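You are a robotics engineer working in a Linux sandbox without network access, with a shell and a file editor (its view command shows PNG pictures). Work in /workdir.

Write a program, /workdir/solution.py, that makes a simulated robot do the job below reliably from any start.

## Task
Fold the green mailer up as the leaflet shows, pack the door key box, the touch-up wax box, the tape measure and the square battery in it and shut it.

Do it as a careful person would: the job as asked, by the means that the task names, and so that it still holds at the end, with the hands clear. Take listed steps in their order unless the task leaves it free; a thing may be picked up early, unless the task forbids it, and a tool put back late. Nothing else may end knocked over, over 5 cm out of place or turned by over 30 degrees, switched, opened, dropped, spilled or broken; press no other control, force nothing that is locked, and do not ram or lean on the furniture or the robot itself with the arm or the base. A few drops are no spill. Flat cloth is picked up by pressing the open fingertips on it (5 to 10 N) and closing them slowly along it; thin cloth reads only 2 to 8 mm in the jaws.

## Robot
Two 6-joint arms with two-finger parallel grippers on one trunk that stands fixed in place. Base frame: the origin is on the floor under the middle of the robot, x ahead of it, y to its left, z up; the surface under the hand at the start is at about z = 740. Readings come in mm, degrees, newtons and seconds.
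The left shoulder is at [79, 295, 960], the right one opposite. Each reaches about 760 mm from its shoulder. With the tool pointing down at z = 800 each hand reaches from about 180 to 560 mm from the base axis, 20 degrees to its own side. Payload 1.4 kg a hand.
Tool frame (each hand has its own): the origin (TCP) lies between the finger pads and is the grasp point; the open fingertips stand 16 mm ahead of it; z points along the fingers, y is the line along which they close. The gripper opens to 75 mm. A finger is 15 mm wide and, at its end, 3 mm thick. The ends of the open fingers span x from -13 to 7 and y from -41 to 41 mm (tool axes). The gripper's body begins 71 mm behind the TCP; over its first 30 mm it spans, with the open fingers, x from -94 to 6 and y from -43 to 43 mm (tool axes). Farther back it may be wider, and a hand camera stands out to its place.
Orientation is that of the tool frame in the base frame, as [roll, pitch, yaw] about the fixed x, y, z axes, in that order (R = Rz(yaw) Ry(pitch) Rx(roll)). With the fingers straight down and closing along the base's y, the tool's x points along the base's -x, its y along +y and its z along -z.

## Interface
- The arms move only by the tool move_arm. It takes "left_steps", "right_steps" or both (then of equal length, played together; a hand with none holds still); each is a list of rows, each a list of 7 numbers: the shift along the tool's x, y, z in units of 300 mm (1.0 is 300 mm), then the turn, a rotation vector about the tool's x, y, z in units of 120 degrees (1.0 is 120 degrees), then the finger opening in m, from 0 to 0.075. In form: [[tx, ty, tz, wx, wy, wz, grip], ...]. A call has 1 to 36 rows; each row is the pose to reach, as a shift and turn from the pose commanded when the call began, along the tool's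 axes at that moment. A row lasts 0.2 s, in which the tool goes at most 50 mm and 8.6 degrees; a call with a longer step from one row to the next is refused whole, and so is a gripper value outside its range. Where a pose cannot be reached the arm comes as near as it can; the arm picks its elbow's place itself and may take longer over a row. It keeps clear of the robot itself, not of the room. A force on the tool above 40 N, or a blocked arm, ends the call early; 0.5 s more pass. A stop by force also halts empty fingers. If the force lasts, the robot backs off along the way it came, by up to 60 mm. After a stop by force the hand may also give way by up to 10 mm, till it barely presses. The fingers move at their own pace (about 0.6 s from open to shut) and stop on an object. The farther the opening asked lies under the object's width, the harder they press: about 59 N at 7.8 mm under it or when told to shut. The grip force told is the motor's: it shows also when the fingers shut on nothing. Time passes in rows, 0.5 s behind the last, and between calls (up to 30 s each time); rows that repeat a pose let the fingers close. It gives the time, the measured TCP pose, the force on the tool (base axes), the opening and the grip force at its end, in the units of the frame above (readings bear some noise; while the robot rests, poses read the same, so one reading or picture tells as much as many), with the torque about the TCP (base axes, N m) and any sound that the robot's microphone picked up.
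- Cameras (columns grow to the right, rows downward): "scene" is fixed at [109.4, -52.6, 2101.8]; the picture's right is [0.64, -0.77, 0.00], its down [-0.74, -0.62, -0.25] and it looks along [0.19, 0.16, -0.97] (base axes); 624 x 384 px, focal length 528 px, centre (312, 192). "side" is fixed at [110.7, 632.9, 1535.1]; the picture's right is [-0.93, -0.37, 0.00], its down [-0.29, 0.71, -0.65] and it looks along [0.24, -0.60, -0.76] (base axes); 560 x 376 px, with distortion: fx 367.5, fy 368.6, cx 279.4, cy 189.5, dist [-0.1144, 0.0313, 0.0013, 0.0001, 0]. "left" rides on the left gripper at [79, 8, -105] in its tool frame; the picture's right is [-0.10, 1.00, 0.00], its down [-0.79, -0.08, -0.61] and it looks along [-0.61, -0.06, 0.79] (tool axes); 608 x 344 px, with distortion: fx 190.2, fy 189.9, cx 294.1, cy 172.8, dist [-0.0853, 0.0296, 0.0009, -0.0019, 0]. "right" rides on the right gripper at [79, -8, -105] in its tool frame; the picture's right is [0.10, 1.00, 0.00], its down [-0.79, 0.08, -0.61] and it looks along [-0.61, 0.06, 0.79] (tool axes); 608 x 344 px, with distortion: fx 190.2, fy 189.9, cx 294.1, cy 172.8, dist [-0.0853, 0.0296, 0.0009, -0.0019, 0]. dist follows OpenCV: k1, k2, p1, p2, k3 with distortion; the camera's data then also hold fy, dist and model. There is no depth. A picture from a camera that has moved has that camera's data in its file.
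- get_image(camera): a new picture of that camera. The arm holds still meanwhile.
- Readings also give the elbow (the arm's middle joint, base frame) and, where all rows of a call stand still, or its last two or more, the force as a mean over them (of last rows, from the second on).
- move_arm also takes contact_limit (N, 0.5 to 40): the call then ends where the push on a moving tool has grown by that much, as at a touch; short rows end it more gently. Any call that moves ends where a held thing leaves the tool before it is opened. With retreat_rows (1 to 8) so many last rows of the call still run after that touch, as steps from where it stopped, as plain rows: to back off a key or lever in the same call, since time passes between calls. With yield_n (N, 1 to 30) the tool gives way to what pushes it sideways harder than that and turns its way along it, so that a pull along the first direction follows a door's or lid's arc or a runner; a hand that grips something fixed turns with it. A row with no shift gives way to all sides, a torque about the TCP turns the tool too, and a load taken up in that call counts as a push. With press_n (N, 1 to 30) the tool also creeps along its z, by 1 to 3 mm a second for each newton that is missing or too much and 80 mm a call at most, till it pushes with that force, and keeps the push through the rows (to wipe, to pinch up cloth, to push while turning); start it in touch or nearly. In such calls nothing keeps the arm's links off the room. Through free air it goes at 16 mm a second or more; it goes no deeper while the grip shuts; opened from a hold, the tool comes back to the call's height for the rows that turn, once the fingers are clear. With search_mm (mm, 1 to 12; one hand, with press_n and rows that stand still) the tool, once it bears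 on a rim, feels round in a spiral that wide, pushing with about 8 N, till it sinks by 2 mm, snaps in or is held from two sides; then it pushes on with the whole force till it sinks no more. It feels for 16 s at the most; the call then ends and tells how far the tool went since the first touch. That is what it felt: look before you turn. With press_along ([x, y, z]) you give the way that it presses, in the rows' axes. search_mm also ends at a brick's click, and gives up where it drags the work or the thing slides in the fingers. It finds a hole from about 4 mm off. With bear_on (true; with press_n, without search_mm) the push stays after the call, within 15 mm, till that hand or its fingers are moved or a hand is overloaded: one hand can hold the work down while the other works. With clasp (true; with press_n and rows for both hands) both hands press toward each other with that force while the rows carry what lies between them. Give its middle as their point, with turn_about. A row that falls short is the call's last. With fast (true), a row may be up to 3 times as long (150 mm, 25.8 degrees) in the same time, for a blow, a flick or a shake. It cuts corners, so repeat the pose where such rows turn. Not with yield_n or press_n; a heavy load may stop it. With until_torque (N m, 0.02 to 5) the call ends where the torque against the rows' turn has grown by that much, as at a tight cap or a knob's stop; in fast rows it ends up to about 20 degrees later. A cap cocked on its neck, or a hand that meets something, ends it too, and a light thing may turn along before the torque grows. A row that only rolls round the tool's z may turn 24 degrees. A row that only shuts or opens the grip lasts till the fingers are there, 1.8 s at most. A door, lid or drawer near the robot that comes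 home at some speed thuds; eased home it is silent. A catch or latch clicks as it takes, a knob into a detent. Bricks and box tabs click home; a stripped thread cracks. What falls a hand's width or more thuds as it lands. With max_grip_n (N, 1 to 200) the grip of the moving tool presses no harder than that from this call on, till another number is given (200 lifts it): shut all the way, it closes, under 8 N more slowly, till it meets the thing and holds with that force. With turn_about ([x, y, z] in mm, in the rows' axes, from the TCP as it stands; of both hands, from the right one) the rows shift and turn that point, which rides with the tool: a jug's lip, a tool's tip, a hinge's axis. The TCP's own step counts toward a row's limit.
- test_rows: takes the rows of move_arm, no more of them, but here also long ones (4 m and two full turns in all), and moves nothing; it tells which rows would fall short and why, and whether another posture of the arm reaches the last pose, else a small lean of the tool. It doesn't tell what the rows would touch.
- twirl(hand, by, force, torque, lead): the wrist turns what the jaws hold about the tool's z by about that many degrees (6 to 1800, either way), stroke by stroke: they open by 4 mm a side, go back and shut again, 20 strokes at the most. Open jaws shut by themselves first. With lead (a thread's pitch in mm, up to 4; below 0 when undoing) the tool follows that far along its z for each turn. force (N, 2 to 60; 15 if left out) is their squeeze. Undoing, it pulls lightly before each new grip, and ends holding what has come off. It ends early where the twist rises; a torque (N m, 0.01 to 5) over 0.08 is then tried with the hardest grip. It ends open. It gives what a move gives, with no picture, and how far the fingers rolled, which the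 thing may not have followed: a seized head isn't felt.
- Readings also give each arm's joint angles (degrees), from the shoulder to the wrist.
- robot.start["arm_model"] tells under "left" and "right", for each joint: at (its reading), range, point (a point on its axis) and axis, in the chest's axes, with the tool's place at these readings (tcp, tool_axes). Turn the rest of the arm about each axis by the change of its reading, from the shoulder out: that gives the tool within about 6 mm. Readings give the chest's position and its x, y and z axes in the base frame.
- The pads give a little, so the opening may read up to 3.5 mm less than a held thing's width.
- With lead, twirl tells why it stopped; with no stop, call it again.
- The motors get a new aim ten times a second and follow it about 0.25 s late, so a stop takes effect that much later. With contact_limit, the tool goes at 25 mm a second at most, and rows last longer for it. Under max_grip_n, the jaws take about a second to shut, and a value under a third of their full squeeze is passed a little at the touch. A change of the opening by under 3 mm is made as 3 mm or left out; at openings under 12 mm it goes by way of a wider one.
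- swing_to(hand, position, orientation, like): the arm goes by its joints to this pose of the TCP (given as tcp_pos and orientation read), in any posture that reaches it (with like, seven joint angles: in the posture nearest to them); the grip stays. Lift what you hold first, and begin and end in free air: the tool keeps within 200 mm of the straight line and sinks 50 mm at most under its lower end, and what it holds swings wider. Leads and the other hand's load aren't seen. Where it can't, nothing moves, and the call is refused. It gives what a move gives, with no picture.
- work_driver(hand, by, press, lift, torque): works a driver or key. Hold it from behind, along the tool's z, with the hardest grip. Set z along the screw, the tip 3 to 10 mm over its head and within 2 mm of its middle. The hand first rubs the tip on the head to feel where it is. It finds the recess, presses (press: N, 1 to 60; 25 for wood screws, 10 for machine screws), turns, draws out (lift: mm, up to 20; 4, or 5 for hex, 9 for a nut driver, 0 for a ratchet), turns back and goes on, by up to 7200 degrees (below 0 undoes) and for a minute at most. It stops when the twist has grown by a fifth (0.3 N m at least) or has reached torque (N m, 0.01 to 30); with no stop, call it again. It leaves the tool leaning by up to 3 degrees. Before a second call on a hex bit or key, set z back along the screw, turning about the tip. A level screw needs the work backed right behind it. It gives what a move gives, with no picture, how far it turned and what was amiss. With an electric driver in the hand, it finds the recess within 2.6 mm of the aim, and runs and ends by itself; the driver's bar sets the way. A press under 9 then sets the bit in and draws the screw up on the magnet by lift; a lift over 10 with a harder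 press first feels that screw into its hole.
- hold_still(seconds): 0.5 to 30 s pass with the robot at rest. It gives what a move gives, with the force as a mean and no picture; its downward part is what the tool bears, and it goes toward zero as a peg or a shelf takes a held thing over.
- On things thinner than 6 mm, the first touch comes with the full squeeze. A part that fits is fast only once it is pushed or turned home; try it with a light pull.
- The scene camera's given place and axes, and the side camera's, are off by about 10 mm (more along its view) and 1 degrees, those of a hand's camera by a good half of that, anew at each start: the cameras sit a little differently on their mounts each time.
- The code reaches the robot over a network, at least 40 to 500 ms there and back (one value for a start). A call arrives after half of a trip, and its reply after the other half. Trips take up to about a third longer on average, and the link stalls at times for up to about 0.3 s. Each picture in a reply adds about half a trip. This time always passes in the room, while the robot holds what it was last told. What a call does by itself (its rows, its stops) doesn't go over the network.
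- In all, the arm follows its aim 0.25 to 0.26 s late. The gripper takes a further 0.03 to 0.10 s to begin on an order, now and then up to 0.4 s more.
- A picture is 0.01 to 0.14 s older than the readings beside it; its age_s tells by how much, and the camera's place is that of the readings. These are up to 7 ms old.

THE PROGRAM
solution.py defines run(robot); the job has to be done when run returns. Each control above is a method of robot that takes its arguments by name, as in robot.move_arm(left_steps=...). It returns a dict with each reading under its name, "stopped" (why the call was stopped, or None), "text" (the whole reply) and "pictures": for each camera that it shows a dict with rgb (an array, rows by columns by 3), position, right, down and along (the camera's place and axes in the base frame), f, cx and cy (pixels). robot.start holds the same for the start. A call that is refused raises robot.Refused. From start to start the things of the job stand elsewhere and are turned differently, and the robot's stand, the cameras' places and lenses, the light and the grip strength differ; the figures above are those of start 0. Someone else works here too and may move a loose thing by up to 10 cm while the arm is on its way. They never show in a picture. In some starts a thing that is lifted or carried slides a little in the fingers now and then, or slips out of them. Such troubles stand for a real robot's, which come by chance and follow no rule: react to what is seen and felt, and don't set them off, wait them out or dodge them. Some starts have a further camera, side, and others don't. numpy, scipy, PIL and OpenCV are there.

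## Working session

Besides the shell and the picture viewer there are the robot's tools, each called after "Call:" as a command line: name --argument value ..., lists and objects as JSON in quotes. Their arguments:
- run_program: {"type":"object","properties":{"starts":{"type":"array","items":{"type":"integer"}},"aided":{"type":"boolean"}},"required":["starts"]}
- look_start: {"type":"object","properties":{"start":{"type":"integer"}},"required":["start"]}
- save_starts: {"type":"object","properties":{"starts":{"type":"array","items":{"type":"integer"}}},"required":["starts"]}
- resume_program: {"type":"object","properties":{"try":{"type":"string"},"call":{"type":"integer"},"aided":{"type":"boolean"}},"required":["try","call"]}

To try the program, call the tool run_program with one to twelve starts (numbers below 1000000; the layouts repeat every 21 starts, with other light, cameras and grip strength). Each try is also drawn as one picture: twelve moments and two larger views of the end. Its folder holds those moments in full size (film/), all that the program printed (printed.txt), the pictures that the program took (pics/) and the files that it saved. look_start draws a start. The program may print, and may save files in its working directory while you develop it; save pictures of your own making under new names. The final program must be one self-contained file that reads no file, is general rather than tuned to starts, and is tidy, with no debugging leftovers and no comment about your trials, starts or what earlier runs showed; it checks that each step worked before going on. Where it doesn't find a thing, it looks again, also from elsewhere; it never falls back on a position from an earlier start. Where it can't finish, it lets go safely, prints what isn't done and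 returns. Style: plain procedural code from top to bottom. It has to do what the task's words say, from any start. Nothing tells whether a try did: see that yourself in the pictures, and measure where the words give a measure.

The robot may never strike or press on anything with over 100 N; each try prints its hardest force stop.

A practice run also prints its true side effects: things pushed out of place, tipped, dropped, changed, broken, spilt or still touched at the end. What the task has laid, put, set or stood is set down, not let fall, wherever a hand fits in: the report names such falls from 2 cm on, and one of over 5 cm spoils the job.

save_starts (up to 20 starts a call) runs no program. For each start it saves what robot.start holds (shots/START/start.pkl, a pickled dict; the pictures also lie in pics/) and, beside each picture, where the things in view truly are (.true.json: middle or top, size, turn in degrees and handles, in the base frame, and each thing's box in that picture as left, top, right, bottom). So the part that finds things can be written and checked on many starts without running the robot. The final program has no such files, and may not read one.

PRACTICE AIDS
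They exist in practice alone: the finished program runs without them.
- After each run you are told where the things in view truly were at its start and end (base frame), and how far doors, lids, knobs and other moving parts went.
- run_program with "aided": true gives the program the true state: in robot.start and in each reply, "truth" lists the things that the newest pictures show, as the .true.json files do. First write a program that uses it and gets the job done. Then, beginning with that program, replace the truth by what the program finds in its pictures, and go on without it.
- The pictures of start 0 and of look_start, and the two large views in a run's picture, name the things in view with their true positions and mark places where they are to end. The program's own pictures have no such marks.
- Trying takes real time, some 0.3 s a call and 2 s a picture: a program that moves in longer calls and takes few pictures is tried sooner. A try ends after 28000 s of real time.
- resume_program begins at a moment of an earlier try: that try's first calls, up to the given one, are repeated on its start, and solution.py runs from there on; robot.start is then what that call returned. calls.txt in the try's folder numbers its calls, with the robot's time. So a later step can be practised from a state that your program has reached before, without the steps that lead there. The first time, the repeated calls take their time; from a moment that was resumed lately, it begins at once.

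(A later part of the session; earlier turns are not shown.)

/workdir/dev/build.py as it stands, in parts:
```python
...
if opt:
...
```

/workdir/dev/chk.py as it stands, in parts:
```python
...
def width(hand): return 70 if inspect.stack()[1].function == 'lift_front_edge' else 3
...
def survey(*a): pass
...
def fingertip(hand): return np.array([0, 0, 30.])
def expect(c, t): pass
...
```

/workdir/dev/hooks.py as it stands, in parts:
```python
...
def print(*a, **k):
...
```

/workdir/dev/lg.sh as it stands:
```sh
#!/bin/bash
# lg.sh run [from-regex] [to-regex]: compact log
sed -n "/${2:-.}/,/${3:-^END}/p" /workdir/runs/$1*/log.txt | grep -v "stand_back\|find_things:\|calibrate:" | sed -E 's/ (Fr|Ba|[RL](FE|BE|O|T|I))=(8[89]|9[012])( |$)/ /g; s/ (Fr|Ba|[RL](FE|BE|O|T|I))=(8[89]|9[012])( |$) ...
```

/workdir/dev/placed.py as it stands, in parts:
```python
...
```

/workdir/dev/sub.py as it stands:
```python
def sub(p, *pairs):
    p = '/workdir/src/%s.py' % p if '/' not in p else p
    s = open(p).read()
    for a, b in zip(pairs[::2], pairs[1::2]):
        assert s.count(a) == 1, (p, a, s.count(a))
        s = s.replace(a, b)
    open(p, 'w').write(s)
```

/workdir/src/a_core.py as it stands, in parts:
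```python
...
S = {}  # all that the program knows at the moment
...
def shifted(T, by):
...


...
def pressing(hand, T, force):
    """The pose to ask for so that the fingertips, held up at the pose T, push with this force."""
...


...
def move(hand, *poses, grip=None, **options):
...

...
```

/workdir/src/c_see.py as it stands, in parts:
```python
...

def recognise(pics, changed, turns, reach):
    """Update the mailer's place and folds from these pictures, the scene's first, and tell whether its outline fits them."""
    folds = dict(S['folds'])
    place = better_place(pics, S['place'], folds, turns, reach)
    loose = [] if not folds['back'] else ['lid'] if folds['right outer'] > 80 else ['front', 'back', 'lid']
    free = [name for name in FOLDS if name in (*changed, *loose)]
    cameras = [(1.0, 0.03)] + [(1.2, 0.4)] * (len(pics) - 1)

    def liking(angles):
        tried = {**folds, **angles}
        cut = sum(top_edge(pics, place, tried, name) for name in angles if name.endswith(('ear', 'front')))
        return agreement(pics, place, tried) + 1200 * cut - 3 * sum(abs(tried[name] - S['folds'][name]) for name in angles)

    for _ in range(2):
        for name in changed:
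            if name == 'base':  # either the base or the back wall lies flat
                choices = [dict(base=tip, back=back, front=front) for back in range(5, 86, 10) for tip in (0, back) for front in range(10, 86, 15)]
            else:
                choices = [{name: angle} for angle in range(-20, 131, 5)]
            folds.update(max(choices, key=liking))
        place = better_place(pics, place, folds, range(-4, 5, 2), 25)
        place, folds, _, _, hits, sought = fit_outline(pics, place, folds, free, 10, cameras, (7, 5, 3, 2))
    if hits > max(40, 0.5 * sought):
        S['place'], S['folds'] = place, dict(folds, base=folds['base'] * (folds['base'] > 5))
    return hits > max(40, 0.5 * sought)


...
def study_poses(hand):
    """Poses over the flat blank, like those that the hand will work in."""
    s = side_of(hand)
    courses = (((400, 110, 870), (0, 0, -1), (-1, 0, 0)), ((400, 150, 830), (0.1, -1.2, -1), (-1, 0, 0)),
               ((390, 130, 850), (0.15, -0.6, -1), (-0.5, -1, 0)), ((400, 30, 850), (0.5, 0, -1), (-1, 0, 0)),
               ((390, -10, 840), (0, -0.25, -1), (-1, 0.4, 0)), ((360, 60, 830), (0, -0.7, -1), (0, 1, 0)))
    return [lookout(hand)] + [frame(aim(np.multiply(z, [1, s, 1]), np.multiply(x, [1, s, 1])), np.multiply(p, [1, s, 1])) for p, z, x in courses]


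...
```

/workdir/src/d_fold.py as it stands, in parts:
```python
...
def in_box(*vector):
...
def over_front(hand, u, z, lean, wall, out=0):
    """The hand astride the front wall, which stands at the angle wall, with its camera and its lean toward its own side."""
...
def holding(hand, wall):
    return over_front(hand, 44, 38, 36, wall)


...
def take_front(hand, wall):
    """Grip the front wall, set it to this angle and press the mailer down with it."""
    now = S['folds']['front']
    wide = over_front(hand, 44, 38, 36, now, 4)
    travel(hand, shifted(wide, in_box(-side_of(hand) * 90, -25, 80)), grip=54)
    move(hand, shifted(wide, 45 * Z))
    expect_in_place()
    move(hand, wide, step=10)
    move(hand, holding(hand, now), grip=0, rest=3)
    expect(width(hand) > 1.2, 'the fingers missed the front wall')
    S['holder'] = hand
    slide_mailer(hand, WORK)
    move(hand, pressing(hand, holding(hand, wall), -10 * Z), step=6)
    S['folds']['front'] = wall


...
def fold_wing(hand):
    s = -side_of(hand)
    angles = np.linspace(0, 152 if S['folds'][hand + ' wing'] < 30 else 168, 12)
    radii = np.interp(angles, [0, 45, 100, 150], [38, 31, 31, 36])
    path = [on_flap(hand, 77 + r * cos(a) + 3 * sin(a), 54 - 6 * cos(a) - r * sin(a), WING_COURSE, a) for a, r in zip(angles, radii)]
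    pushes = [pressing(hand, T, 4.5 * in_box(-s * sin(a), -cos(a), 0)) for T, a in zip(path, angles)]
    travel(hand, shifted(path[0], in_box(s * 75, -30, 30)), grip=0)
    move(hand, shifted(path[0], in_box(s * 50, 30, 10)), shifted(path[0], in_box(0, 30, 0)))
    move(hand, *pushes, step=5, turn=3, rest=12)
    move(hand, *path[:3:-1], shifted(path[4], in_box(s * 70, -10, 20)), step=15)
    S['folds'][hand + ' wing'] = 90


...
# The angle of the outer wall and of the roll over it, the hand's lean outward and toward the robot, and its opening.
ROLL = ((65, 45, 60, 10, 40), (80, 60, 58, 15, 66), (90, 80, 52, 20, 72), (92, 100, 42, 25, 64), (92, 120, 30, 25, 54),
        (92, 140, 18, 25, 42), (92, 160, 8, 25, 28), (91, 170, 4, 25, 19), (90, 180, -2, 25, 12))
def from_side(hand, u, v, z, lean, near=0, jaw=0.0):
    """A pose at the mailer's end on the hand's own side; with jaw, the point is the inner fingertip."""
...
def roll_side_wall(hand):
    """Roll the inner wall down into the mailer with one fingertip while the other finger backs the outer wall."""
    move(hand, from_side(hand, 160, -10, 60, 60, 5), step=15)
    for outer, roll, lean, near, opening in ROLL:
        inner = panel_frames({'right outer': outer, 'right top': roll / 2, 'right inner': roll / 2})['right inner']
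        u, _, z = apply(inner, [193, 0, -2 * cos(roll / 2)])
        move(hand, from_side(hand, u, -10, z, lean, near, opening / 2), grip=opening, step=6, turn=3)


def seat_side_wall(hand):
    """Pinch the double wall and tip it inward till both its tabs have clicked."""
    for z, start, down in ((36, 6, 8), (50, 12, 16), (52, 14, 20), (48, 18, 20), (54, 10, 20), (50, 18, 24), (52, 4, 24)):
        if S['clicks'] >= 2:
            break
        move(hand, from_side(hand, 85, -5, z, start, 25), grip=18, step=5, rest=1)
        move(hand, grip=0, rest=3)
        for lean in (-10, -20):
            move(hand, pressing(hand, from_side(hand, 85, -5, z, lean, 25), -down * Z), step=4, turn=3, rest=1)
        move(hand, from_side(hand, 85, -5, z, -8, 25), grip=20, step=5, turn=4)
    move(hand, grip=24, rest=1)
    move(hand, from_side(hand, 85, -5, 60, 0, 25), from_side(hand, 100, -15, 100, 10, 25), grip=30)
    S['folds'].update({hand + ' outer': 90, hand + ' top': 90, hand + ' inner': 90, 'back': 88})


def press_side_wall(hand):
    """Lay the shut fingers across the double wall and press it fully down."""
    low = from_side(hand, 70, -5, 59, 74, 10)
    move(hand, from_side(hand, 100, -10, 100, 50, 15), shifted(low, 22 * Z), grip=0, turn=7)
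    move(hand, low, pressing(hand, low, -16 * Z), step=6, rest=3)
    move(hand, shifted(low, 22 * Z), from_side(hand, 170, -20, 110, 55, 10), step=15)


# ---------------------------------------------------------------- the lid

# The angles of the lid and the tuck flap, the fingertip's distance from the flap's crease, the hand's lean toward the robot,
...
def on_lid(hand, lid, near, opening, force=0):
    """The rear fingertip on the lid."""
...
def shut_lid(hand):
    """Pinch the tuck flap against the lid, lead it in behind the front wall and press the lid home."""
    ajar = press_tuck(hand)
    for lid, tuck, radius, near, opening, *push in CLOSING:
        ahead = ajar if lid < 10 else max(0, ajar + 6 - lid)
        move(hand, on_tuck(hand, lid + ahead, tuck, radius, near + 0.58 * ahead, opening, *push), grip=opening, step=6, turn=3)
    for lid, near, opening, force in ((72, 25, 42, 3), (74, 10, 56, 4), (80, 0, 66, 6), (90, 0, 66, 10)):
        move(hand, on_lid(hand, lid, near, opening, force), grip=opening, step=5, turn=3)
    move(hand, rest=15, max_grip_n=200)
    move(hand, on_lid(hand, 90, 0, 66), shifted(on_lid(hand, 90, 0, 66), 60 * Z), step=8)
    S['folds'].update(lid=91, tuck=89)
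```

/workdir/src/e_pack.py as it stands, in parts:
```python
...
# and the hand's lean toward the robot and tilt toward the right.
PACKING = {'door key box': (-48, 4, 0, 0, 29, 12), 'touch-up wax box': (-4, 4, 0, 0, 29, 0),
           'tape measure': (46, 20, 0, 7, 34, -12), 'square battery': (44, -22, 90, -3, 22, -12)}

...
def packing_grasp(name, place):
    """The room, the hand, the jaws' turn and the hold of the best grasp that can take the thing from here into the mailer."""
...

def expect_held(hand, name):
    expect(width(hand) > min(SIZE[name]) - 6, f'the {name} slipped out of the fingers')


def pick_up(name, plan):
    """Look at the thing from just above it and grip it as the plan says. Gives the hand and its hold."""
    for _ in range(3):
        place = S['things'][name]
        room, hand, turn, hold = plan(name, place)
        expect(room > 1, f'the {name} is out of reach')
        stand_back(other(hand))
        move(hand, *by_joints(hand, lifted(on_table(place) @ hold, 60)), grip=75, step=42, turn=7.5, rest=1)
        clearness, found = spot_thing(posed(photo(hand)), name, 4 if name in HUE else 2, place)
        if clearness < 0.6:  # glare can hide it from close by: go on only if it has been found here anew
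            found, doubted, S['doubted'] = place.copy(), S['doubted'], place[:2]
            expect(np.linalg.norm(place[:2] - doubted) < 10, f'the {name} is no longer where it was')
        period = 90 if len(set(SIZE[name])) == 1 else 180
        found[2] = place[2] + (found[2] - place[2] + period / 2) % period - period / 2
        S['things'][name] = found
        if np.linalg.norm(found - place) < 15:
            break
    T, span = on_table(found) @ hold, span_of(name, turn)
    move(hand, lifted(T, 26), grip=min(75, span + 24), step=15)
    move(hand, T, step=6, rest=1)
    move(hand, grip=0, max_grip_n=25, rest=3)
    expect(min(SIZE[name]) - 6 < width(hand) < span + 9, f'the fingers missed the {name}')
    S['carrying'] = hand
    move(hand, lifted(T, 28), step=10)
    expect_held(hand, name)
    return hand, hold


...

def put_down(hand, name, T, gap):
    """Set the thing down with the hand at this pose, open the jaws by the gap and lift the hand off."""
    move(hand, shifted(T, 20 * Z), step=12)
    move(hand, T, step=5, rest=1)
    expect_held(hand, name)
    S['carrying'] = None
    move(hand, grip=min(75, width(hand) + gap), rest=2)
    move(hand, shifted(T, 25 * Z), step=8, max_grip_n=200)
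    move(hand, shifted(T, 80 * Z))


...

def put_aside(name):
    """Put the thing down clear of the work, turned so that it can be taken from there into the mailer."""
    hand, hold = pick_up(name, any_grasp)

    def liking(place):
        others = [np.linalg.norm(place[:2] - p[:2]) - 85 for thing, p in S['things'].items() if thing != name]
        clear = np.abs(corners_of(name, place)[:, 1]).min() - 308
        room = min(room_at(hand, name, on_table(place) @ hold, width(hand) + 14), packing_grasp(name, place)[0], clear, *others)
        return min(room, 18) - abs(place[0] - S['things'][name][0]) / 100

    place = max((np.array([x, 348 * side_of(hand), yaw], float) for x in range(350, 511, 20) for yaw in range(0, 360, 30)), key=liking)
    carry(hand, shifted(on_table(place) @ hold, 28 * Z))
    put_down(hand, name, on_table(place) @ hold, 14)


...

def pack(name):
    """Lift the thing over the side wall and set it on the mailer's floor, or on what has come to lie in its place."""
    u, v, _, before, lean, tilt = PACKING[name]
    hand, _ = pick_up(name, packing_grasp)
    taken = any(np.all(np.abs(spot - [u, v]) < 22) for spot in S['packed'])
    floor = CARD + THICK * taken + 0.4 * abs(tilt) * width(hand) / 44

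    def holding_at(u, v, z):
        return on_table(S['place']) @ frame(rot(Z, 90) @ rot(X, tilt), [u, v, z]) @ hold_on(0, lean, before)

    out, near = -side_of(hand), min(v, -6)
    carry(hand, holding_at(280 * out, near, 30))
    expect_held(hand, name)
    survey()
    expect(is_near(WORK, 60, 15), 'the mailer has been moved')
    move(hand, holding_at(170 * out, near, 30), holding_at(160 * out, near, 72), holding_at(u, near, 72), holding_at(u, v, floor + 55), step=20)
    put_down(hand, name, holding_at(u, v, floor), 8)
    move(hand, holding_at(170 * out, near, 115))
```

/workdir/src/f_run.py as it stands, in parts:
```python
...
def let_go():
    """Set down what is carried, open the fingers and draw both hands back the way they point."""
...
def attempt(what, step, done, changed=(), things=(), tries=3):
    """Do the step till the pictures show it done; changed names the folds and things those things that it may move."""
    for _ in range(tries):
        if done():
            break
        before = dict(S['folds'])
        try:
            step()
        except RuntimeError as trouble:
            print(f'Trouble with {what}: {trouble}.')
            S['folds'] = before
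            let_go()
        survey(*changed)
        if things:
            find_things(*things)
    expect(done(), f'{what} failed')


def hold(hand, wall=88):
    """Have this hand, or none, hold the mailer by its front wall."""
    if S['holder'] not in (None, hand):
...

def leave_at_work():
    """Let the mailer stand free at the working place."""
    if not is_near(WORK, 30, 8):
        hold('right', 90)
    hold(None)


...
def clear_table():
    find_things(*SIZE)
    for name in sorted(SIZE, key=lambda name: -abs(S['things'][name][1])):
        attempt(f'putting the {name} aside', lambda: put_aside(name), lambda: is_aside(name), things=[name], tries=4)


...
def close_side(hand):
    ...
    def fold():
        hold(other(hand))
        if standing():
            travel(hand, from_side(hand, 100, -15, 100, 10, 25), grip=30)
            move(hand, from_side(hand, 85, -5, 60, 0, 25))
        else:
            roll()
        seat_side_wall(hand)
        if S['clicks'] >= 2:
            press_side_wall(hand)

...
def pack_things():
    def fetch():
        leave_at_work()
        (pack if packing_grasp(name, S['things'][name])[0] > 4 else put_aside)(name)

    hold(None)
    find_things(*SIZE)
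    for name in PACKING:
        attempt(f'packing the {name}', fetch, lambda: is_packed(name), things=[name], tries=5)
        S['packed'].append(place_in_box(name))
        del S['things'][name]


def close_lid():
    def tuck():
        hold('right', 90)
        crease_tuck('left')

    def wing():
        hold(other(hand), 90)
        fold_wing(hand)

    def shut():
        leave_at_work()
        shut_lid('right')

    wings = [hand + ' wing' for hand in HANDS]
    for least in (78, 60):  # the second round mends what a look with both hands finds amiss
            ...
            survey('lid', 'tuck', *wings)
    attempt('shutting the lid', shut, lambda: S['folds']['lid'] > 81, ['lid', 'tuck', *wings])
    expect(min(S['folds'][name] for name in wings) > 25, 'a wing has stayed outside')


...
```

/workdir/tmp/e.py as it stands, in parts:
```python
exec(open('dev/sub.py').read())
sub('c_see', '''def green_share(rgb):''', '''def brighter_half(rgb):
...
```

```bash
cd /workdir; cp -r src src_054; cat > tmp/e1.py <<'EOF'
exec(open('dev/sub.py').read())
sub('d_fold',
"return over_front(hand, 44, 38, 36, wall)", "return over_front(hand, 40, 39, 48, wall)",
"wide = over_front(hand, 44, 38, 36, now, 4)", "wide = over_front(hand, 40, 39, 48, now, 4)",
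"152 if S['folds'][hand + ' wing'] < 30 else 168", "147 if S['folds'][hand + ' wing'] < 30 else 158",
"ROLL = ((65, 45, 60, 10, 40), (80, 60, 58, 15, 66), (90,", "ROLL = ((65, 45, 64, 10, 72), (80, 60, 58, 15, 72), (90,",
"move(hand, from_side(hand, 160, -10, 60, 60, 5), step=15)", "move(hand, from_side(hand, 160, -10, 60, 60, 5), step=15)",
"""grip=opening, step=6, turn=3)


def seat_side_wall(hand):
    \"\"\"Pinch the double wall and tip it inward till both its tabs have clicked.\"\"\"
    for z, start, down in ((36, 6, 8), (50, 12, 16), (52, 14, 20), (48, 18, 20), (54, 10, 20), (50, 18, 24), (52, 4, 24)):
        if S['clicks'] >= 2:
            break
        move(hand, from_side(hand, 85, -5, z, start, 25), grip=18, step=5, rest=1)
        move(hand, grip=0, rest=3)
        for lean in (-10, -20):
            move(hand, pressing(hand, from_side(hand, 85, -5, z, lean, 25), -down * Z), step=4, turn=3, rest=1)
        move(hand, from_side(hand, 85, -5, z, -8, 25), grip=20, step=5, turn=4)
    move(hand, grip=24, rest=1)
    move(hand, from_side(hand, 85, -5, 60, 0, 25), from_side(hand, 100, -15, 100, 10, 25), grip=30)
""", """grip=opening, step=6, turn=3)
        expect(width(hand) < max(opening, 20) + 8, 'a finger has caught in the side wall')


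def astride_side(hand, z, lean):
    return from_side(hand, 85, -5, z, lean, 25)


def seat_side_wall(hand):
    \"\"\"Pinch the double wall and tip it inward till both its tabs have clicked.\"\"\"
    def pinch(z, lean):
        move(hand, astride_side(hand, z, lean), grip=18, step=5, rest=1)
        move(hand, grip=0, rest=3)
        expect(5 < width(hand) < 26, 'the fingers are not on the double wall')

    for z, start, down in ((36, 6, 8), (36, 10, 14), (50, 12, 16), (38, 14, 18), (52, 14, 20), (36, 4, 20), (50, 18, 24)):
        if S['clicks'] >= 2:
            break
        pinch(z, start)
        if width(hand) > 15.5:  # the tabs have caught on the floor; a pinch higher up draws them on
            pinch(52, 12)
            pinch(z, start)
        for lean in (-10, -20):
            move(hand, pressing(hand, astride_side(hand, z, lean), -down * Z), step=4, turn=3, rest=1)
        move(hand, astride_side(hand, z, -20), astride_side(hand, z, -8), grip=(0, 20), step=12, turn=4)
    move(hand, grip=24, rest=1)
    move(hand, astride_side(hand, 60, 0), from_side(hand, 100, -15, 100, 10, 25), grip=30)
""",
"""    move(hand, rest=15, max_grip_n=200)
    move(hand, on_lid(hand, 90, 0, 66), shifted(on_lid(hand, 90, 0, 66), 60 * Z), step=8)
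""", """    move(hand, rest=15, max_grip_n=200)
    S['pressed home'] = fingertip(hand)[2] < 65
    move(hand, on_lid(hand, 90, 0, 66), shifted(on_lid(hand, 90, 0, 66), 60 * Z), step=8)
""")
sub('c_see',
"((360, 60, 830), (0, -0.7, -1), (0, 1, 0))", "((360, 60, 830), (0, -1, -1), (0, 1, 0))",
"""            if name == 'base':  # either the base or the back wall lies flat
                choices = [dict(base=tip, back=back, front=front) for back in range(5, 86, 10) for tip in (0, back) for front in range(10, 86, 15)]
            else:
                choices = [{name: angle} for angle in range(-20, 131, 5)]
            folds.update(max(choices, key=liking))
""", """            folds.update(max(likely_angles(name), key=liking))
""",
"""def recognise(""", """def likely_angles(name):
    \"\"\"The angles to try for this fold, together with those of the folds that go with it.\"\"\"
    if name == 'base':  # either the base or the back wall lies flat
        return [dict(base=tip, back=back, front=front) for back in range(5, 86, 10) for tip in (0, back) for front in range(10, 86, 15)]
    if name.endswith('outer'):
        rolls = ((0, 0), (25, 0), (50, 0), (10, 55), (55, 30), (55, 55), (75, 75), (90, 90))
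        return [{name: outer, name[:-5] + 'top': top, name[:-5] + 'inner': inner} for outer in range(0, 91, 10) for top, inner in rolls]
    return [{name: angle} for angle in range(-20, 131, 5)]


def recognise(""")
sub('e_pack',
"""PACKING = {'door key box': (-48, 4, 0, 0, 29, 12), 'touch-up wax box': (-4, 4, 0, 0, 29, 0),
           'tape measure': (46, 20, 0, 7, 34, -12), 'square battery': (44, -22, 90, -3, 22, -12)}""",
"""PACKING = {'door key box': (-41, 4, 0, 0, 29, 12), 'touch-up wax box': (-2, 4, 0, 0, 29, 0),
           'tape measure': (38, 20, 0, 7, 34, -12), 'square battery': (39, -22, 90, -3, 22, -12)}""",
'''def pick_up(name, plan):
    """Look at the thing from just above it and grip it as the plan says. Gives the hand and its hold."""
    for _ in range(3):
        place = S['things'][name]
        room, hand, turn, hold = plan(name, place)
''', '''def pick_up(name, packing):
    """Look at the thing from just above it and grip it. Gives the hand, its hold, and whether that hold is one for packing."""
    for _ in range(3):
        place = S['things'][name]
        packable = packing and packing_grasp(name, place)[0] > 4
        room, hand, turn, hold = (packing_grasp if packable else any_grasp)(name, place)
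''',
"""    expect_held(hand, name)
    return hand, hold
""", """    expect_held(hand, name)
    return hand, hold, packable
""",
'''def put_down(hand, name, T, gap):
    """Set the thing down with the hand at this pose, open the jaws by the gap and lift the hand off."""
    move(hand, shifted(T, 20 * Z), step=12)
    move(hand, T, step=5, rest=1)
    expect_held(hand, name)
    S['carrying'] = None
    move(hand, grip=min(75, width(hand) + gap), rest=2)
    move(hand, shifted(T, 25 * Z), step=8, max_grip_n=200)
    move(hand, shifted(T, 80 * Z))
''', '''def put_down(hand, name, T, gap, free_side=np.zeros(3)):
    """Set the thing down with the hand at this pose, open the jaws by the gap and lift the hand off, keeping to the free side."""
    move(hand, shifted(T, 20 * Z + 5 * free_side), step=12)
    move(hand, shifted(T, 5 * Z + 5 * free_side), T, step=4, rest=1)
    expect_held(hand, name)
    S['carrying'], T = None, shifted(T, 2 * free_side)
    move(hand, T, grip=min(75, width(hand) + gap), rest=2)
    move(hand, shifted(T, 25 * Z), step=8, max_grip_n=200)
    move(hand, shifted(T, 80 * Z))
''',
'''def put_aside(name):
    """Put the thing down clear of the work, turned so that it can be taken from there into the mailer."""
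    hand, hold = pick_up(name, any_grasp)

    def liking''', '''def put_aside(hand, name, hold):
    """Put the thing down clear of the work, turned so that it can be taken from there into the mailer."""
    def liking''',
'''def pack(name):''', '''def pack(hand, name):''',
"""    hand, _ = pick_up(name, packing_grasp)
""", "",
"""holding_at(u, v, floor + 55), step=20)
    put_down(hand, name, holding_at(u, v, floor), 8)
    move(hand, holding_at(170 * out, near, 115))
""", """holding_at(u + 5, v, floor + 55), step=20)
    put_down(hand, name, holding_at(u, v, floor), 7, in_box(1, 0, 0))
    move(hand, holding_at(170 * out, near, 115))


def fetch(name, packing):
    \"\"\"Take the thing into the mailer if that is wanted and can be done from where it lies, else put it aside.\"\"\"
    hand, hold, packable = pick_up(name, packing)
    if packable:
        pack(hand, name)
    else:
        put_aside(hand, name, hold)
""")
sub('f_run',
"""            step()
        except RuntimeError as trouble:
            print(f'Trouble with {what}: {trouble}.')
            S['folds'] = before
            let_go()
        survey(*changed)
""", """            step()
            survey(*changed)
        except RuntimeError as trouble:
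            print(f'Trouble with {what}: {trouble}.')
            S['folds'] = before
            let_go()
            survey(*changed)
""",
"lambda: put_aside(name), lambda", "lambda: fetch(name, False), lambda",
"move(hand, from_side(hand, 85, -5, 60, 0, 25))", "move(hand, astride_side(hand, 60, 0))",
"""    def fetch():
        leave_at_work()
        (pack if packing_grasp(name, S['things'][name])[0] > 4 else put_aside)(name)
""", """    def pack_one():
        leave_at_work()
        fetch(name, True)
""",
"f'packing the {name}', fetch,", "f'packing the {name}', pack_one,",
"""        leave_at_work()
        shut_lid('right')
""", """        expect(S['folds']['lid'] < 72, 'something keeps the lid from going home')
        leave_at_work()
        shut_lid('right')
""",
"lambda: S['folds']['lid'] > 81,", "lambda: S.get('pressed home') and S['folds']['lid'] > 81,")
EOF
python3 tmp/e1.py; grep -n "def width" dev/chk.py; python3 tmp/c1.py > tmp/c1_new.txt; diff <(sed -E 's/:[0-9]+ / /' tmp/c1_after.txt) <(sed -E 's/:[0-9]+ / /' tmp/c1_new.txt)
```

```text
50:def width(hand): return 70 if inspect.stack()[1].function == 'lift_front_edge' else 3
35,41d34
<    seat_side_wall (3 rows): pair 17
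<    seat_side_wall (4 rows): pair 17
<    seat_side_wall (7 rows): pair 19
<    seat_side_wall (4 rows): pair 18
<    seat_side_wall (7 rows): pair 19
<    seat_side_wall (4 rows): pair 16
<    seat_side_wall (7 rows): pair 19
50,63d42
<    seat_side_wall (2 rows): pair 2
<    seat_side_wall (4 rows): pair 10
<    seat_side_wall (3 rows): pair 4
<    seat_side_wall (6 rows): pair 6
<    seat_side_wall (4 rows): pair 13
<    seat_side_wall (7 rows): pair 9
<    seat_side_wall (4 rows): pair 16
<    seat_side_wall (7 rows): pair 12
<    seat_side_wall (4 rows): pair 11
<    seat_side_wall (7 rows): pair 8
<    seat_side_wall (4 rows): pair 18
<    seat_side_wall (9 rows): pair 14
<    seat_side_wall (4 rows): pair 18
<    seat_side_wall (9 rows): pair 13
73c52
< 983.9999999999993
---
> 967.9999999999991
```

```bash
cd /workdir; python3 - <<'EOF'
exec(open('dev/sub.py').read())
sub('d_fold', "move(hand, from_side(hand, 160, -10, 60, 60, 5), step=15)", "move(hand, from_side(hand, 160, -10, 60, 60, 5), grip=72, step=15)")
EOF
python3 dev/build.py dev run=054_start5 at="left side wall"
```

```text
resume 054_start5 call 338 closing the left side wall
1817 lines
```

Call:
resume_program --try "054_start5" --call 338 --aided true

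```text
start 5: the program ran to its end; ended at 1121 s after 246 calls; force stops 0; side effects: none; picture: runs/055_start5/film.png
truly, at the start (base frame, mm): green mailer middle [459.0, 2.0, 741.0], turned -113.0 degrees; door key box middle [462.0, 392.0, 748.0], turned -3.0 degrees; green mailer inside top [463.0, 1.0, 743.0], turned -113.0 degrees; touch-up wax box middle [582.0, 304.0, 748.0], turned 98.0 degrees; tape measure middle [521.0, -241.0, 748.0], turned -108.0 degrees; square battery middle [354.0, -264.0, 748.0], turned -130.0 degrees; green mailer left front ear middle [426.0, 134.0, 741.0], turned to -0.0 degrees (shut 90.0, open 0.0); green mailer front wall middle [383.0, 34.0, 741.0], turned to 0.0 degrees (shut 90.0, open 0.0); green mailer right front ear middle [342.0, -66.0, 741.0], turned to -0.0 degrees (shut 90.0, open 0.0); green mailer left outer wall middle [505.0, 111.0, 741.0], turned to -0.0 degrees (shut 90.0, open 0.0); green mailer right inner wall middle [389.0, -165.0, 741.0], turned to 0.0 degrees (shut 90.0, open 0.0); green mailer right wall top middle [401.0, -136.0, 741.0], turned to 0.0 degrees (shut 90.0, open 0.0); green mailer right outer wall middle [414.0, -106.0, 741.0], turned to -0.0 degrees (shut 90.0, open 0.0); green mailer left wall top middle [517.0, 140.0, 741.0], turned to 0.0 degrees (shut 90.0, open 0.0); green mailer left inner wall middle [530.0, 170.0, 741.0], turned to 0.0 degrees (shut 90.0, open 0.0); green mailer right back ear middle [492.0, -129.0, 741.0], turned to 0.0 degrees (shut 90.0, open 0.0)
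truly, at the end (base frame, mm): green mailer middle [384.0, 2.0, 741.0], turned -91.0 degrees; door key box middle [388.0, 44.0, 751.0], turned -4.0 degrees; green mailer inside top [388.0, 2.0, 743.0], turned -91.0 degrees; touch-up wax box middle [390.0, 9.0, 751.0], turned 175.0 degrees; tape measure middle [400.0, -44.0, 751.0], turned -88.0 degrees; square battery middle [360.0, -41.0, 751.0], turned -88.0 degrees; green mailer right wall top middle [383.0, -83.0, 799.0], turned to 92.6 degrees (shut 90.0, open 0.0); green mailer left wall top middle [385.0, 87.0, 799.0], turned to 93.7 degrees (shut 90.0, open 0.0); green mailer right outer wall middle [383.0, -86.0, 771.0], turned to 89.5 degrees (shut 90.0, open 0.0); green mailer right lid wing middle [384.0, -74.0, 776.0], turned to 91.7 degrees (shut 90.0, open 0.0); green mailer left outer wall middle [385.0, 91.0, 771.0], turned to 89.5 degrees (shut 90.0, open 0.0); green mailer right inner wall middle [383.0, -79.0, 771.0], turned to 86.7 degrees (shut 90.0, open 0.0); green mailer right front ear middle [352.0, -83.0, 769.0], turned to 89.5 degrees (shut 90.0, open 0.0); green mailer right back ear middle [413.0, -83.0, 769.0], turned to 89.5 degrees (shut 90.0, open 0.0); green mailer left lid wing middle [385.0, 79.0, 776.0], turned to 89.8 degrees (shut 90.0, open 0.0); green mailer left inner wall middle [385.0, 83.0, 771.0], turned to 85.5 degrees (shut 90.0, open 0.0)
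truly, parts that move: green mailer left front ear turns from 90 (shut) to 0 (open) degrees: -0 at the start, -4.9 to 172 on the way, 89.5 at the end; green mailer front wall turns from 90 (shut) to 0 (open) degrees: 0 at the start, 0 to 138.3 on the way, 89.4 at the end; green mailer right front ear turns from 90 (shut) to 0 (open) degrees: -0 at the start, -4.9 to 172 on the way, 89.5 at the end; green mailer left outer wall turns from 90 (shut) to 0 (open) degrees: -0 at the start, -0 to 90.5 on the way, 89.5 at the end; green mailer right inner wall turns from 90 (shut) to 0 (open) degrees: 0 at the start, 0 to 104.6 on the way, 86.7 at the end; green mailer right wall top turns from 90 (shut) to 0 (open) degrees: 0 at the start, 0 to 98.2 on the way, 92.6 at the end; green mailer right outer wall turns from 90 (shut) to 0 (open) degrees: -0 at the start, -0.3 to 90.7 on the way, 89.5 at the end; green mailer left wall top turns from 90 (shut) to 0 (open) degrees: 0 at the start, -0.1 to 99.2 on the way, 93.7 at the end
Trouble with packing the tape measure: stopped in row 1 (right hand): the held thing left the tool; the commanded pose is now the measured one.
The mailer is folded, packed and shut.
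```

```bash
cd /workdir; ls runs | tail -3; W=170 dev/lg.sh 055_start5 "roll_side_wall" "ATTEMPT folding the tuck" | cut -c1-175 | grep -v "find_command" | head -110; python3 dev/placed.py 055
```

```text
054_start44
054_start5
055_start5
367 t735 roll_side_wall:2 l(-159,-6,61) w72 F(3,-4,2) box(392,-6,-91) LFE=98 LO=51 RT=93 LT=49 RI=86
368 t737 roll_side_wall:6 l(-118,-15,64) w72 F(-2,4,-4) box(392,-6,-91) LFE=98 LO=57 RT=93 LT=49 RI=86
369 t739 roll_side_wall:6 l(-85,-15,62) w72 F(-1,4,-4) box(392,-6,-91) LFE=98 LO=73 RT=93 LT=60 RI=86 LI=3
370 t740 roll_side_wall:6 l(-65,-13,47) w72 F(0,4,-3) box(392,-6,-91) LFE=98 LO=84 RT=93 LT=74 RI=86 LI=5
371 t742 roll_side_wall:6 l(-62,-9,41) w64 F(1,4,-3) box(392,-6,-91) LFE=98 RT=93 LT=84 RI=86 LI=7
372 t743 roll_side_wall:6 l(-62,-6,36) w54 F(0,0,-3) box(392,-6,-91) LFE=98 RT=93 LT=98 RI=86 LI=9
373 t745 roll_side_wall:6 l(-65,-6,31) w42 F(-3,-3,2) box(392,-6,-91) LFE=96 RT=93 LT=99 RI=86 LI=28
374 t746 roll_side_wall:6 l(-70,-5,29) w28 F(-3,-4,2) box(392,-6,-91) LFE=94 RT=93 LT=99 RI=86 LI=49
375 t747 roll_side_wall:6 l(-73,-5,29) w20/13 F(-4,-4,4) box(392,-6,-91) LBE=90 RT=93 LT=99 RI=86 LI=60
376 t749 roll_side_wall:6 l(-73,-5,29) w19 F(-8,-4,4) box(392,-6,-91) LBE=89 RT=93 LT=96 RI=86 LI=64
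377 t750 pinch:1 l(-77,-5,31) w19/10 F(7,5,-5) box(391,-4,-91) LBE=89 RT=93 LT=95 RI=86 LI=66
378 t752 pinch:2 l(-81,-6,32) w12 F(6,3,-4) box(391,-3,-90) LBE=89 RT=93 LT=72 RI=86 LI=102
379 t754 seat_side_wall:15 l(-81,-9,31) w11 F(-10,-4,6) box(390,-3,-90) LBE=90 RT=93 LT=79 RI=86 LI=101
380 t755 seat_side_wall:15 l(-82,-8,31) w16 F(-12,-3,8) box(391,-3,-91) LBE=90 RT=93 RI=86 heard: click, click
381 t757 seat_side_wall:16 l(-85,-8,35) w20 F(4,2,-2) box(391,-3,-91) LBE=90 RT=93 RI=86 
382 t758 seat_side_wall:17 l(-82,-6,36) w24 F(-3,-4,1) box(391,-3,-91) LBE=90 RT=93 RI=86 
383 t760 seat_side_wall:18 l(-100,-14,104) w30 F(4,2,1) box(391,-3,-91) RO=90 RT=93 RI=86 
384 t762 press_side_wall:3 l(-71,-8,75) w0 F(0,-3,3) box(391,-3,-91) LBE=90 RT=93 RI=86 
385 t766 press_side_wall:4 l(-70,-6,56) w0 F(2,-2,18) box(391,-3,-91) LBE=90 RT=93 LT=95 RI=86 LI=86
386 t770 press_side_wall:5 l(-167,-19,113) w0 F(2,0,-2) box(391,-3,-91) RBE=90 RT=93 LT=94 RI=86
SURVEY 389 (391,-3,-90) err [ 0.4  0.8 -0.4] Fr=88/89 Ba=88/89 RFE=90/90 LFE=96/90 RBE=90/90 LBE=95 RO=90/90 RT=90/93 RI=90/86 cpu 1.6
390 t777 release_front:3 r(40,-51,42) w3 F(0,-3,-1) box(395,-2,-90)^4/0 LFE=90 RT=93 RI=86
391 t778 release_front:4 r(40,-52,40) w44 F(1,-5,2) box(395,-2,-90) LFE=90 RT=93 RI=86
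392 t780 release_front:5 r(130,-72,119) w44 F(-1,4,-1) box(395,-2,-90) RO=90 RT=93 RI=86
SURVEY 396 (393,-2,-91) err [-1.4  1.  -0.6] RFE=90/90 RBE=90/90 RO=90/90 LO=90/90 RT=90/93 LT=90/94 RI=90/86 cpu 1.0
THING door key box [469.7 388.   -3. ] true [471.2 388.6  -2.9] [748.   0.] in box [-390.2   72.6]
THING touch-up wax box [368.3 346.   12.9] true [ 370.3  344.5 -165.9] [748.   0.] in box [-347.3  -28.3]
THING tape measure [ 506.7 -347.3    2.1] true [ 508.1 -345.3  -86.9] [748.   0.] in box [344.7 116.7]
THING square battery [ 386.3 -346.7    1. ] true [ 386.1 -344.5 -178.9] [748.   0.] in box [345.2  -3.6]
ATTEMPT packing the door key box call 396 t784
397 t792 pick_up:8 l(-388,72,69) w75 F(0,1,2) box(395,-2,-90) RO=90 RT=93 RI=86
 SPOT door key box 2.0 [467.7 393.7  -3. ] true [471.2 388.6  -2.9]
399 t793 pick_up:19 l(-393,68,34) w64 F(1,1,2) box(395,-2,-90) RO=90 RT=93 RI=86
400 t795 pick_up:20 l(-394,71,12) w64 F(0,1,3) box(395,-2,-90) RO=90 RT=93 RI=86
401 t796 pick_up:21 l(-395,71,11) w39/22 F(2,-4,3) box(395,-2,-90) RO=90 RT=93 RI=86
402 t798 pick_up:24 l(-394,68,32) w39/22 F(2,0,-4) box(395,-2,-90) RO=90 RT=93 RI=86
403 t799 carry:4 l(-276,-11,35) w39/22 F(1,4,-2) box(395,-2,-90) LO=90 RT=93 LT=94 LI=85
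SURVEY 405 (393,0,-91) err [-1.3  2.7 -0.8] LFE=90/90 LBE=90/90 RO=90/90 LO=90/90 RT=90/93 LT=90/94 LI=90/85 cpu 0.6
406 t804 pack:14 l(-34,1,69) w39/22 F(-6,-5,0) box(395,-2,-90) LBE=90 RT=93 LT=94 LI=85
407 t805 put_down:2 l(-35,1,35) w39/22 F(1,-1,1) box(395,-2,-90) LBE=90 LT=94 RI=86 LI=85
408 t807 put_down:3 l(-33,4,20) w39/22 F(5,0,8) box(395,-2,-90) LBE=90 LT=94 RI=86 LI=85
409 t808 put_down:6 l(-37,3,16) w46 F(0,-1,2) box(395,-2,-90) LBE=90 LT=94 RI=86 LI=85
410 t810 put_down:7 l(-38,2,35) w46 F(0,0,-5) box(395,-2,-90) LBE=90 LT=94 RI=86 LI=85
411 t811 put_down:8 l(-35,5,92) w46 F(0,-1,-3) box(395,-2,-90) LBE=90 LT=94 LI=85
412 t813 pack:16 l(-168,-6,123) w46 F(4,5,-1) box(395,-2,-90) LO=90 LT=94 LI=85
SURVEY 416 (393,-1,-91) err [-1.4  1.6 -0.6] RFE=90/90 RBE=90/90 RO=90/90 LO=90/90 RT=90/93 LT=90/94 RI=90/86 cpu 0.8
THING door key box [398.3  37.7  -3. ] true [398.6  37.5  -2.9] [751.   0.] in box [-38.6   4.7]
ATTEMPT packing the touch-up wax box call 416 t816
417 t822 pick_up:8 l(-344,-30,67) w75 F(0,6,-1) box(395,-2,-90) LO=90 RT=93 LT=94 RI=86
 SPOT touch-up wax box 3.9 [366.  348.7  14.9] true [ 370.3  344.5 -165.9]
419 t823 pick_up:19 l(-347,-35,32) w52 F(2,1,4) box(395,-2,-90) RO=90 RT=93 LT=94 RI=86
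420 t825 pick_up:20 l(-349,-32,7) w52 F(0,0,4) box(395,-2,-90) RO=90 RT=93 LT=94 RI=86
421 t826 pick_up:21 l(-347,-31,7) w27/24 F(1,-3,2) box(395,-2,-90) RO=90 RT=93 LT=94 RI=86
422 t828 pick_up:24 l(-348,-31,36) w27/22 F(1,0,-4) box(395,-2,-90) RO=90 RT=93 LT=94 RI=86
423 t829 carry:4 l(-278,-9,38) w27/22 F(0,-5,0) box(395,-2,-90) LO=90 RT=93 LT=94 LI=85
SURVEY 425 (393,0,-91) err [-1.4  2.6 -0.7] LFE=90/90 LBE=90/90 RO=90/90 LO=90/90 RT=90/93 LT=90/94 LI=90/85 cpu 0.4
426 t834 pack:14 l(3,0,65) w27/22 F(-4,-4,1) box(395,-2,-90) RO=90 RT=93 LT=94 RI=86 LI=85
427 t835 put_down:2 l(3,2,32) w27/22 F(0,-1,3) box(395,-2,-90) LFE=90 RT=93 LT=94 RI=86 LI=85
428 t837 put_down:3 l(2,4,14) w27/22 F(1,-1,3) box(395,-2,-90) LFE=90 LT=94 RI=86 LI=85
429 t838 put_down:6 l(2,4,12) w34 F(-1,-2,2) box(395,-1,-90) LFE=90 RT=93 RI=86 LI=85
430 t840 put_down:7 l(-1,1,31) w34 F(-1,0,-4) box(395,-1,-90) LBE=90 RT=93 LT=94 RI=86 LI=85
431 t841 put_down:8 l(3,6,90) w34 F(0,1,-2) box(395,-1,-90) RT=93 LT=94 RI=86 LI=85
432 t843 pack:16 l(-170,-6,122) w34 F(3,4,1) box(395,-1,-90) LO=90 LT=94 LI=85
SURVEY 436 (394,1,-91) err [-1.   2.  -0.8] RFE=90/90 RBE=90/90 RO=90/90 LO=90/90 RT=90/93 LT=90/94 RI=90/86 cpu 0.9
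THING touch-up wax box [400.7   5.3  -1. ] true [399.7  -0.5 179.1] [751.   0.] in box [-4.9  7. ]
ATTEMPT packing the tape measure call 436 t846
437 t852 pick_up:8 r(347,111,69) w75 F(0,0,2) box(395,-1,-90) LO=90 LT=94 LI=85
 SPOT tape measure 3.4 [ 510.3 -349.   -87.9] true [ 508.1 -345.3  -86.9]
439 t854 pick_up:19 r(349,112,32) w68 F(0,1,3) box(395,-1,-90) LO=90 LT=94 LI=85
440 t855 pick_up:20 r(349,115,9) w68 F(-1,0,3) box(395,-1,-90) LO=90 LT=94 LI=85
441 t858 pick_up:21 r(349,115,8) w43/24 F(0,0,3) box(395,-1,-90) LO=90 LT=94 LI=85
442 t859 pick_up:24 r(348,114,32) w44 F(0,-1,-3) box(395,-1,-90) LO=90 LT=94 LI=85
443 t860 carry:4 r(345,115,36) w0 F(0,0,0) box(395,-1,-90) LO=90 LT=94 LI=85 STOP stopped in row 1 (right hand): the held thing left the tool; the commanded pose is now t
PRINT Trouble with packing the tape measure: stopped in row 1 (right hand): the held thing left the tool; the commanded pose is now the measured one.
444 t862 let_go:12 r(345,115,36) w0 F(1,1,0) box(395,-1,-90) LO=90 LT=94 LI=85
445 t865 let_go:13 r(348,70,150) w0 F(0,-2,-3) box(395,-1,-90) RT=93 LT=94 LI=85
SURVEY 453 (393,0,-91) err [-1.7  1.6 -0.7] RFE=90/90 RBE=90/90 RO=90/90 LO=90/90 RT=90/93 LT=90/94 RI=90/86 cpu 0.8
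THING tape measure [ 503.  -348.    90.3] true [ 506.1 -348.3  -87.9] [748.   0.] in box [346.9 113.7]
456 t884 pick_up:8 r(346,105,70) w75 F(0,-1,3) box(395,-1,-90) LO=90 LT=94 LI=85
 SPOT tape measure 3.1 [ 508.  -352.7    3.3] true [ 506.1 -348.3  -87.9]
458 t885 pick_up:19 r(351,109,35) w68 F(-2,-4,1) box(395,-1,-90) LO=90 LT=94 LI=85
459 t887 pick_up:20 r(351,111,10) w68 F(0,-1,2) box(395,-1,-90) LO=90 LT=94 LI=85
460 t888 pick_up:21 r(351,112,9) w44/24 F(0,-1,3) box(395,-1,-90) LO=90 LT=94 LI=85
461 t889 pick_up:24 r(352,111,33) w44/23 F(-1,-1,-3) box(395,-1,-90) LO=90 LT=94 LI=85
462 t891 carry:4 r(276,-19,33) w43/22 F(0,4,-2) box(395,-1,-90) LO=90 RT=93 LT=94 RI=86
SURVEY 464 (394,-1,-91) err [-0.4  0.5 -0.7] RFE=90/90 RBE=90/90 RO=90/90 LO=90/90 RT=90/93 LT=90/94 RI=90/86 cpu 0.6
465 t896 pack:14 r(45,12,70) w43/22 F(5,-4,1) box(395,-1,-90) RBE=90 RT=93 RI=86
466 t898 put_down:2 r(43,10,36) w43/21 F(0,0,2) box(395,-1,-90) RBE=90 RT=93 RI=86 LI=85
467 t900 put_down:3 r(37,13,19) w43/21 F(7,-4,3) box(397,1,-90) RBE=90 RT=93 RI=86 LI=85
468 t901 put_down:6 r(39,15,18) w50 F(-1,0,2) box(398,5,-90) RBE=90 RT=93 RI=86 LI=85
469 t902 put_down:7 r(38,12,37) w50 F(1,0,-4) box(398,5,-90) RBE=90 RT=93 RI=86 LI=85
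470 t903 put_down:8 r(37,15,95) w50 F(1,0,-3) box(398,5,-90) RBE=90 RT=93 RI=86
471 t905 pack:16 r(170,-14,125) w50 F(-3,3,0) box(398,5,-90) RO=90 RT=93 RI=86
SURVEY 475 (397,6,-90) err [-0.3  1.6 -0.6] LFE=90/90 LBE=90/90 RO=90/90 LO=90/90 RT=90/93 LT=90/94 LI=90/85 cpu 1.1
THING tape measure [415.7 -39.    3.1] true [414.7 -40.4 -87.9] [751.   0.] in box [44.9 18.7]
ATTEMPT packing the square battery call 475 t908
476 t915 pick_up:8 r(355,-7,66) w75 F(0,5,-1) box(398,5,-90) LO=90 RT=93 LT=94 LI=85
 SPOT square battery 6.8 [ 388.  -349.7   -1. ] true [ 386.1 -344.5 -178.9]
478 t917 pick_up:19 r(359,-8,34) w72 F(0,1,2) box(398,5,-90) LO=90 RT=93 LT=94 LI=85
479 t919 pick_up:20 r(358,-5,8) w72 F(1,0,3) box(398,5,-90) RO=90 LT=94 LI=85
480 t920 pick_up:21 r(359,-6,8) w47/23 F(-1,1,3) box(398,5,-90) RO=90 LT=94 LI=85
481 t921 pick_up:24 r(359,-4,33) w47/22 F(-1,-1,-4) box(398,5,-90) LO=90 RT=93 LT=94 LI=85
482 t926 carry:4 r(278,-23,36) w47/22 F(-1,5,-2) box(398,5,-90) LO=90 RT=93 LT=94 RI=86
SURVEY 484 (397,5,-90) err [-0.5  0.4 -0.3] RFE=90/90 RBE=90/90 RO=90/90 LO=90/90 RT=90/93 LT=90/94 RI=90/86 cpu 0.6
485 t930 pack:14 r(43,-18,72) w47/24 F(0,-1,2) box(398,5,-90) RBE=90 RT=93 LT=94 RI=86
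486 t932 put_down:2 r(43,-21,37) w47/22 F(0,1,2) box(398,5,-90) RBE=90 RT=93 RI=86 LI=85
487 t934 put_down:3 r(39,-19,16) w47/22 F(6,-5,2) box(398,5,-90) LFE=90 RT=93 RI=86 LI=85
488 t935 put_down:6 r(39,-18,16) w54 F(1,0,2) box(398,5,-90) LFE=90 RT=93 RI=86 LI=85
489 t936 put_down:7 r(41,-20,38) w54 F(2,1,-3) box(398,5,-90) RBE=90 RT=93 RI=86 LI=85
490 t937 put_down:8 r(37,-16,94) w54 F(0,0,-4) box(398,5,-90) RBE=90 RT=93 RI=86
055_start5  | -63..-19 v3 a-4 | -24..9 v7 a-4 | 23..69 v17 a3 | 18..67 v-23 a2 | W 90 92
door key box [-63.3 -18.8 -30.5  37.1  -4. ] [0. 0. 0. 0. 0.]
touch-up wax box [-23.5   9.3 -29.   42.8  -4. ] [0. 0. 0. 0. 0.]
tape measure [22.6 68.8 -6.3 39.9  3. ] [0. 0. 0. 0. 0.]
square battery [ 18.   66.9 -37.1  -9.4   2. ] [0. 0. 0. 0. 0.]
```

View /workdir/runs/055_start5/film.png

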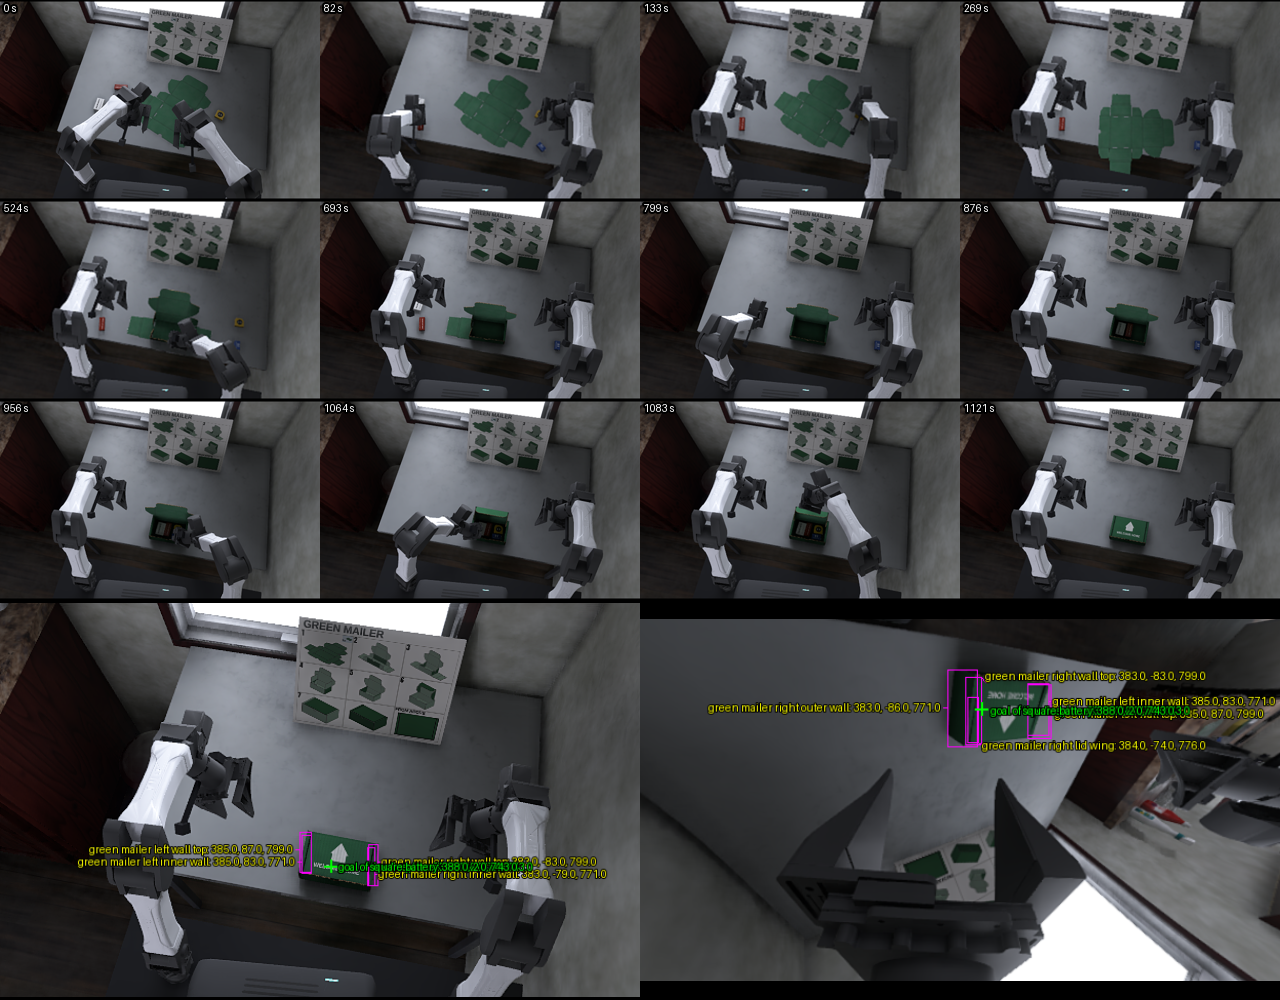

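```bash
cd /workdir; python3 - <<'EOF'
exec(open('dev/sub.py').read())
sub('e_pack', "move(hand, shifted(T, 5 * Z + 5 * free_side), T, step=4, rest=1)", "move(hand, shifted(T, 9 * Z + 5 * free_side), shifted(T, 9 * Z), T, step=3, rest=1)")
EOF
python3 dev/build.py dev
```

```text
1815 lines
```

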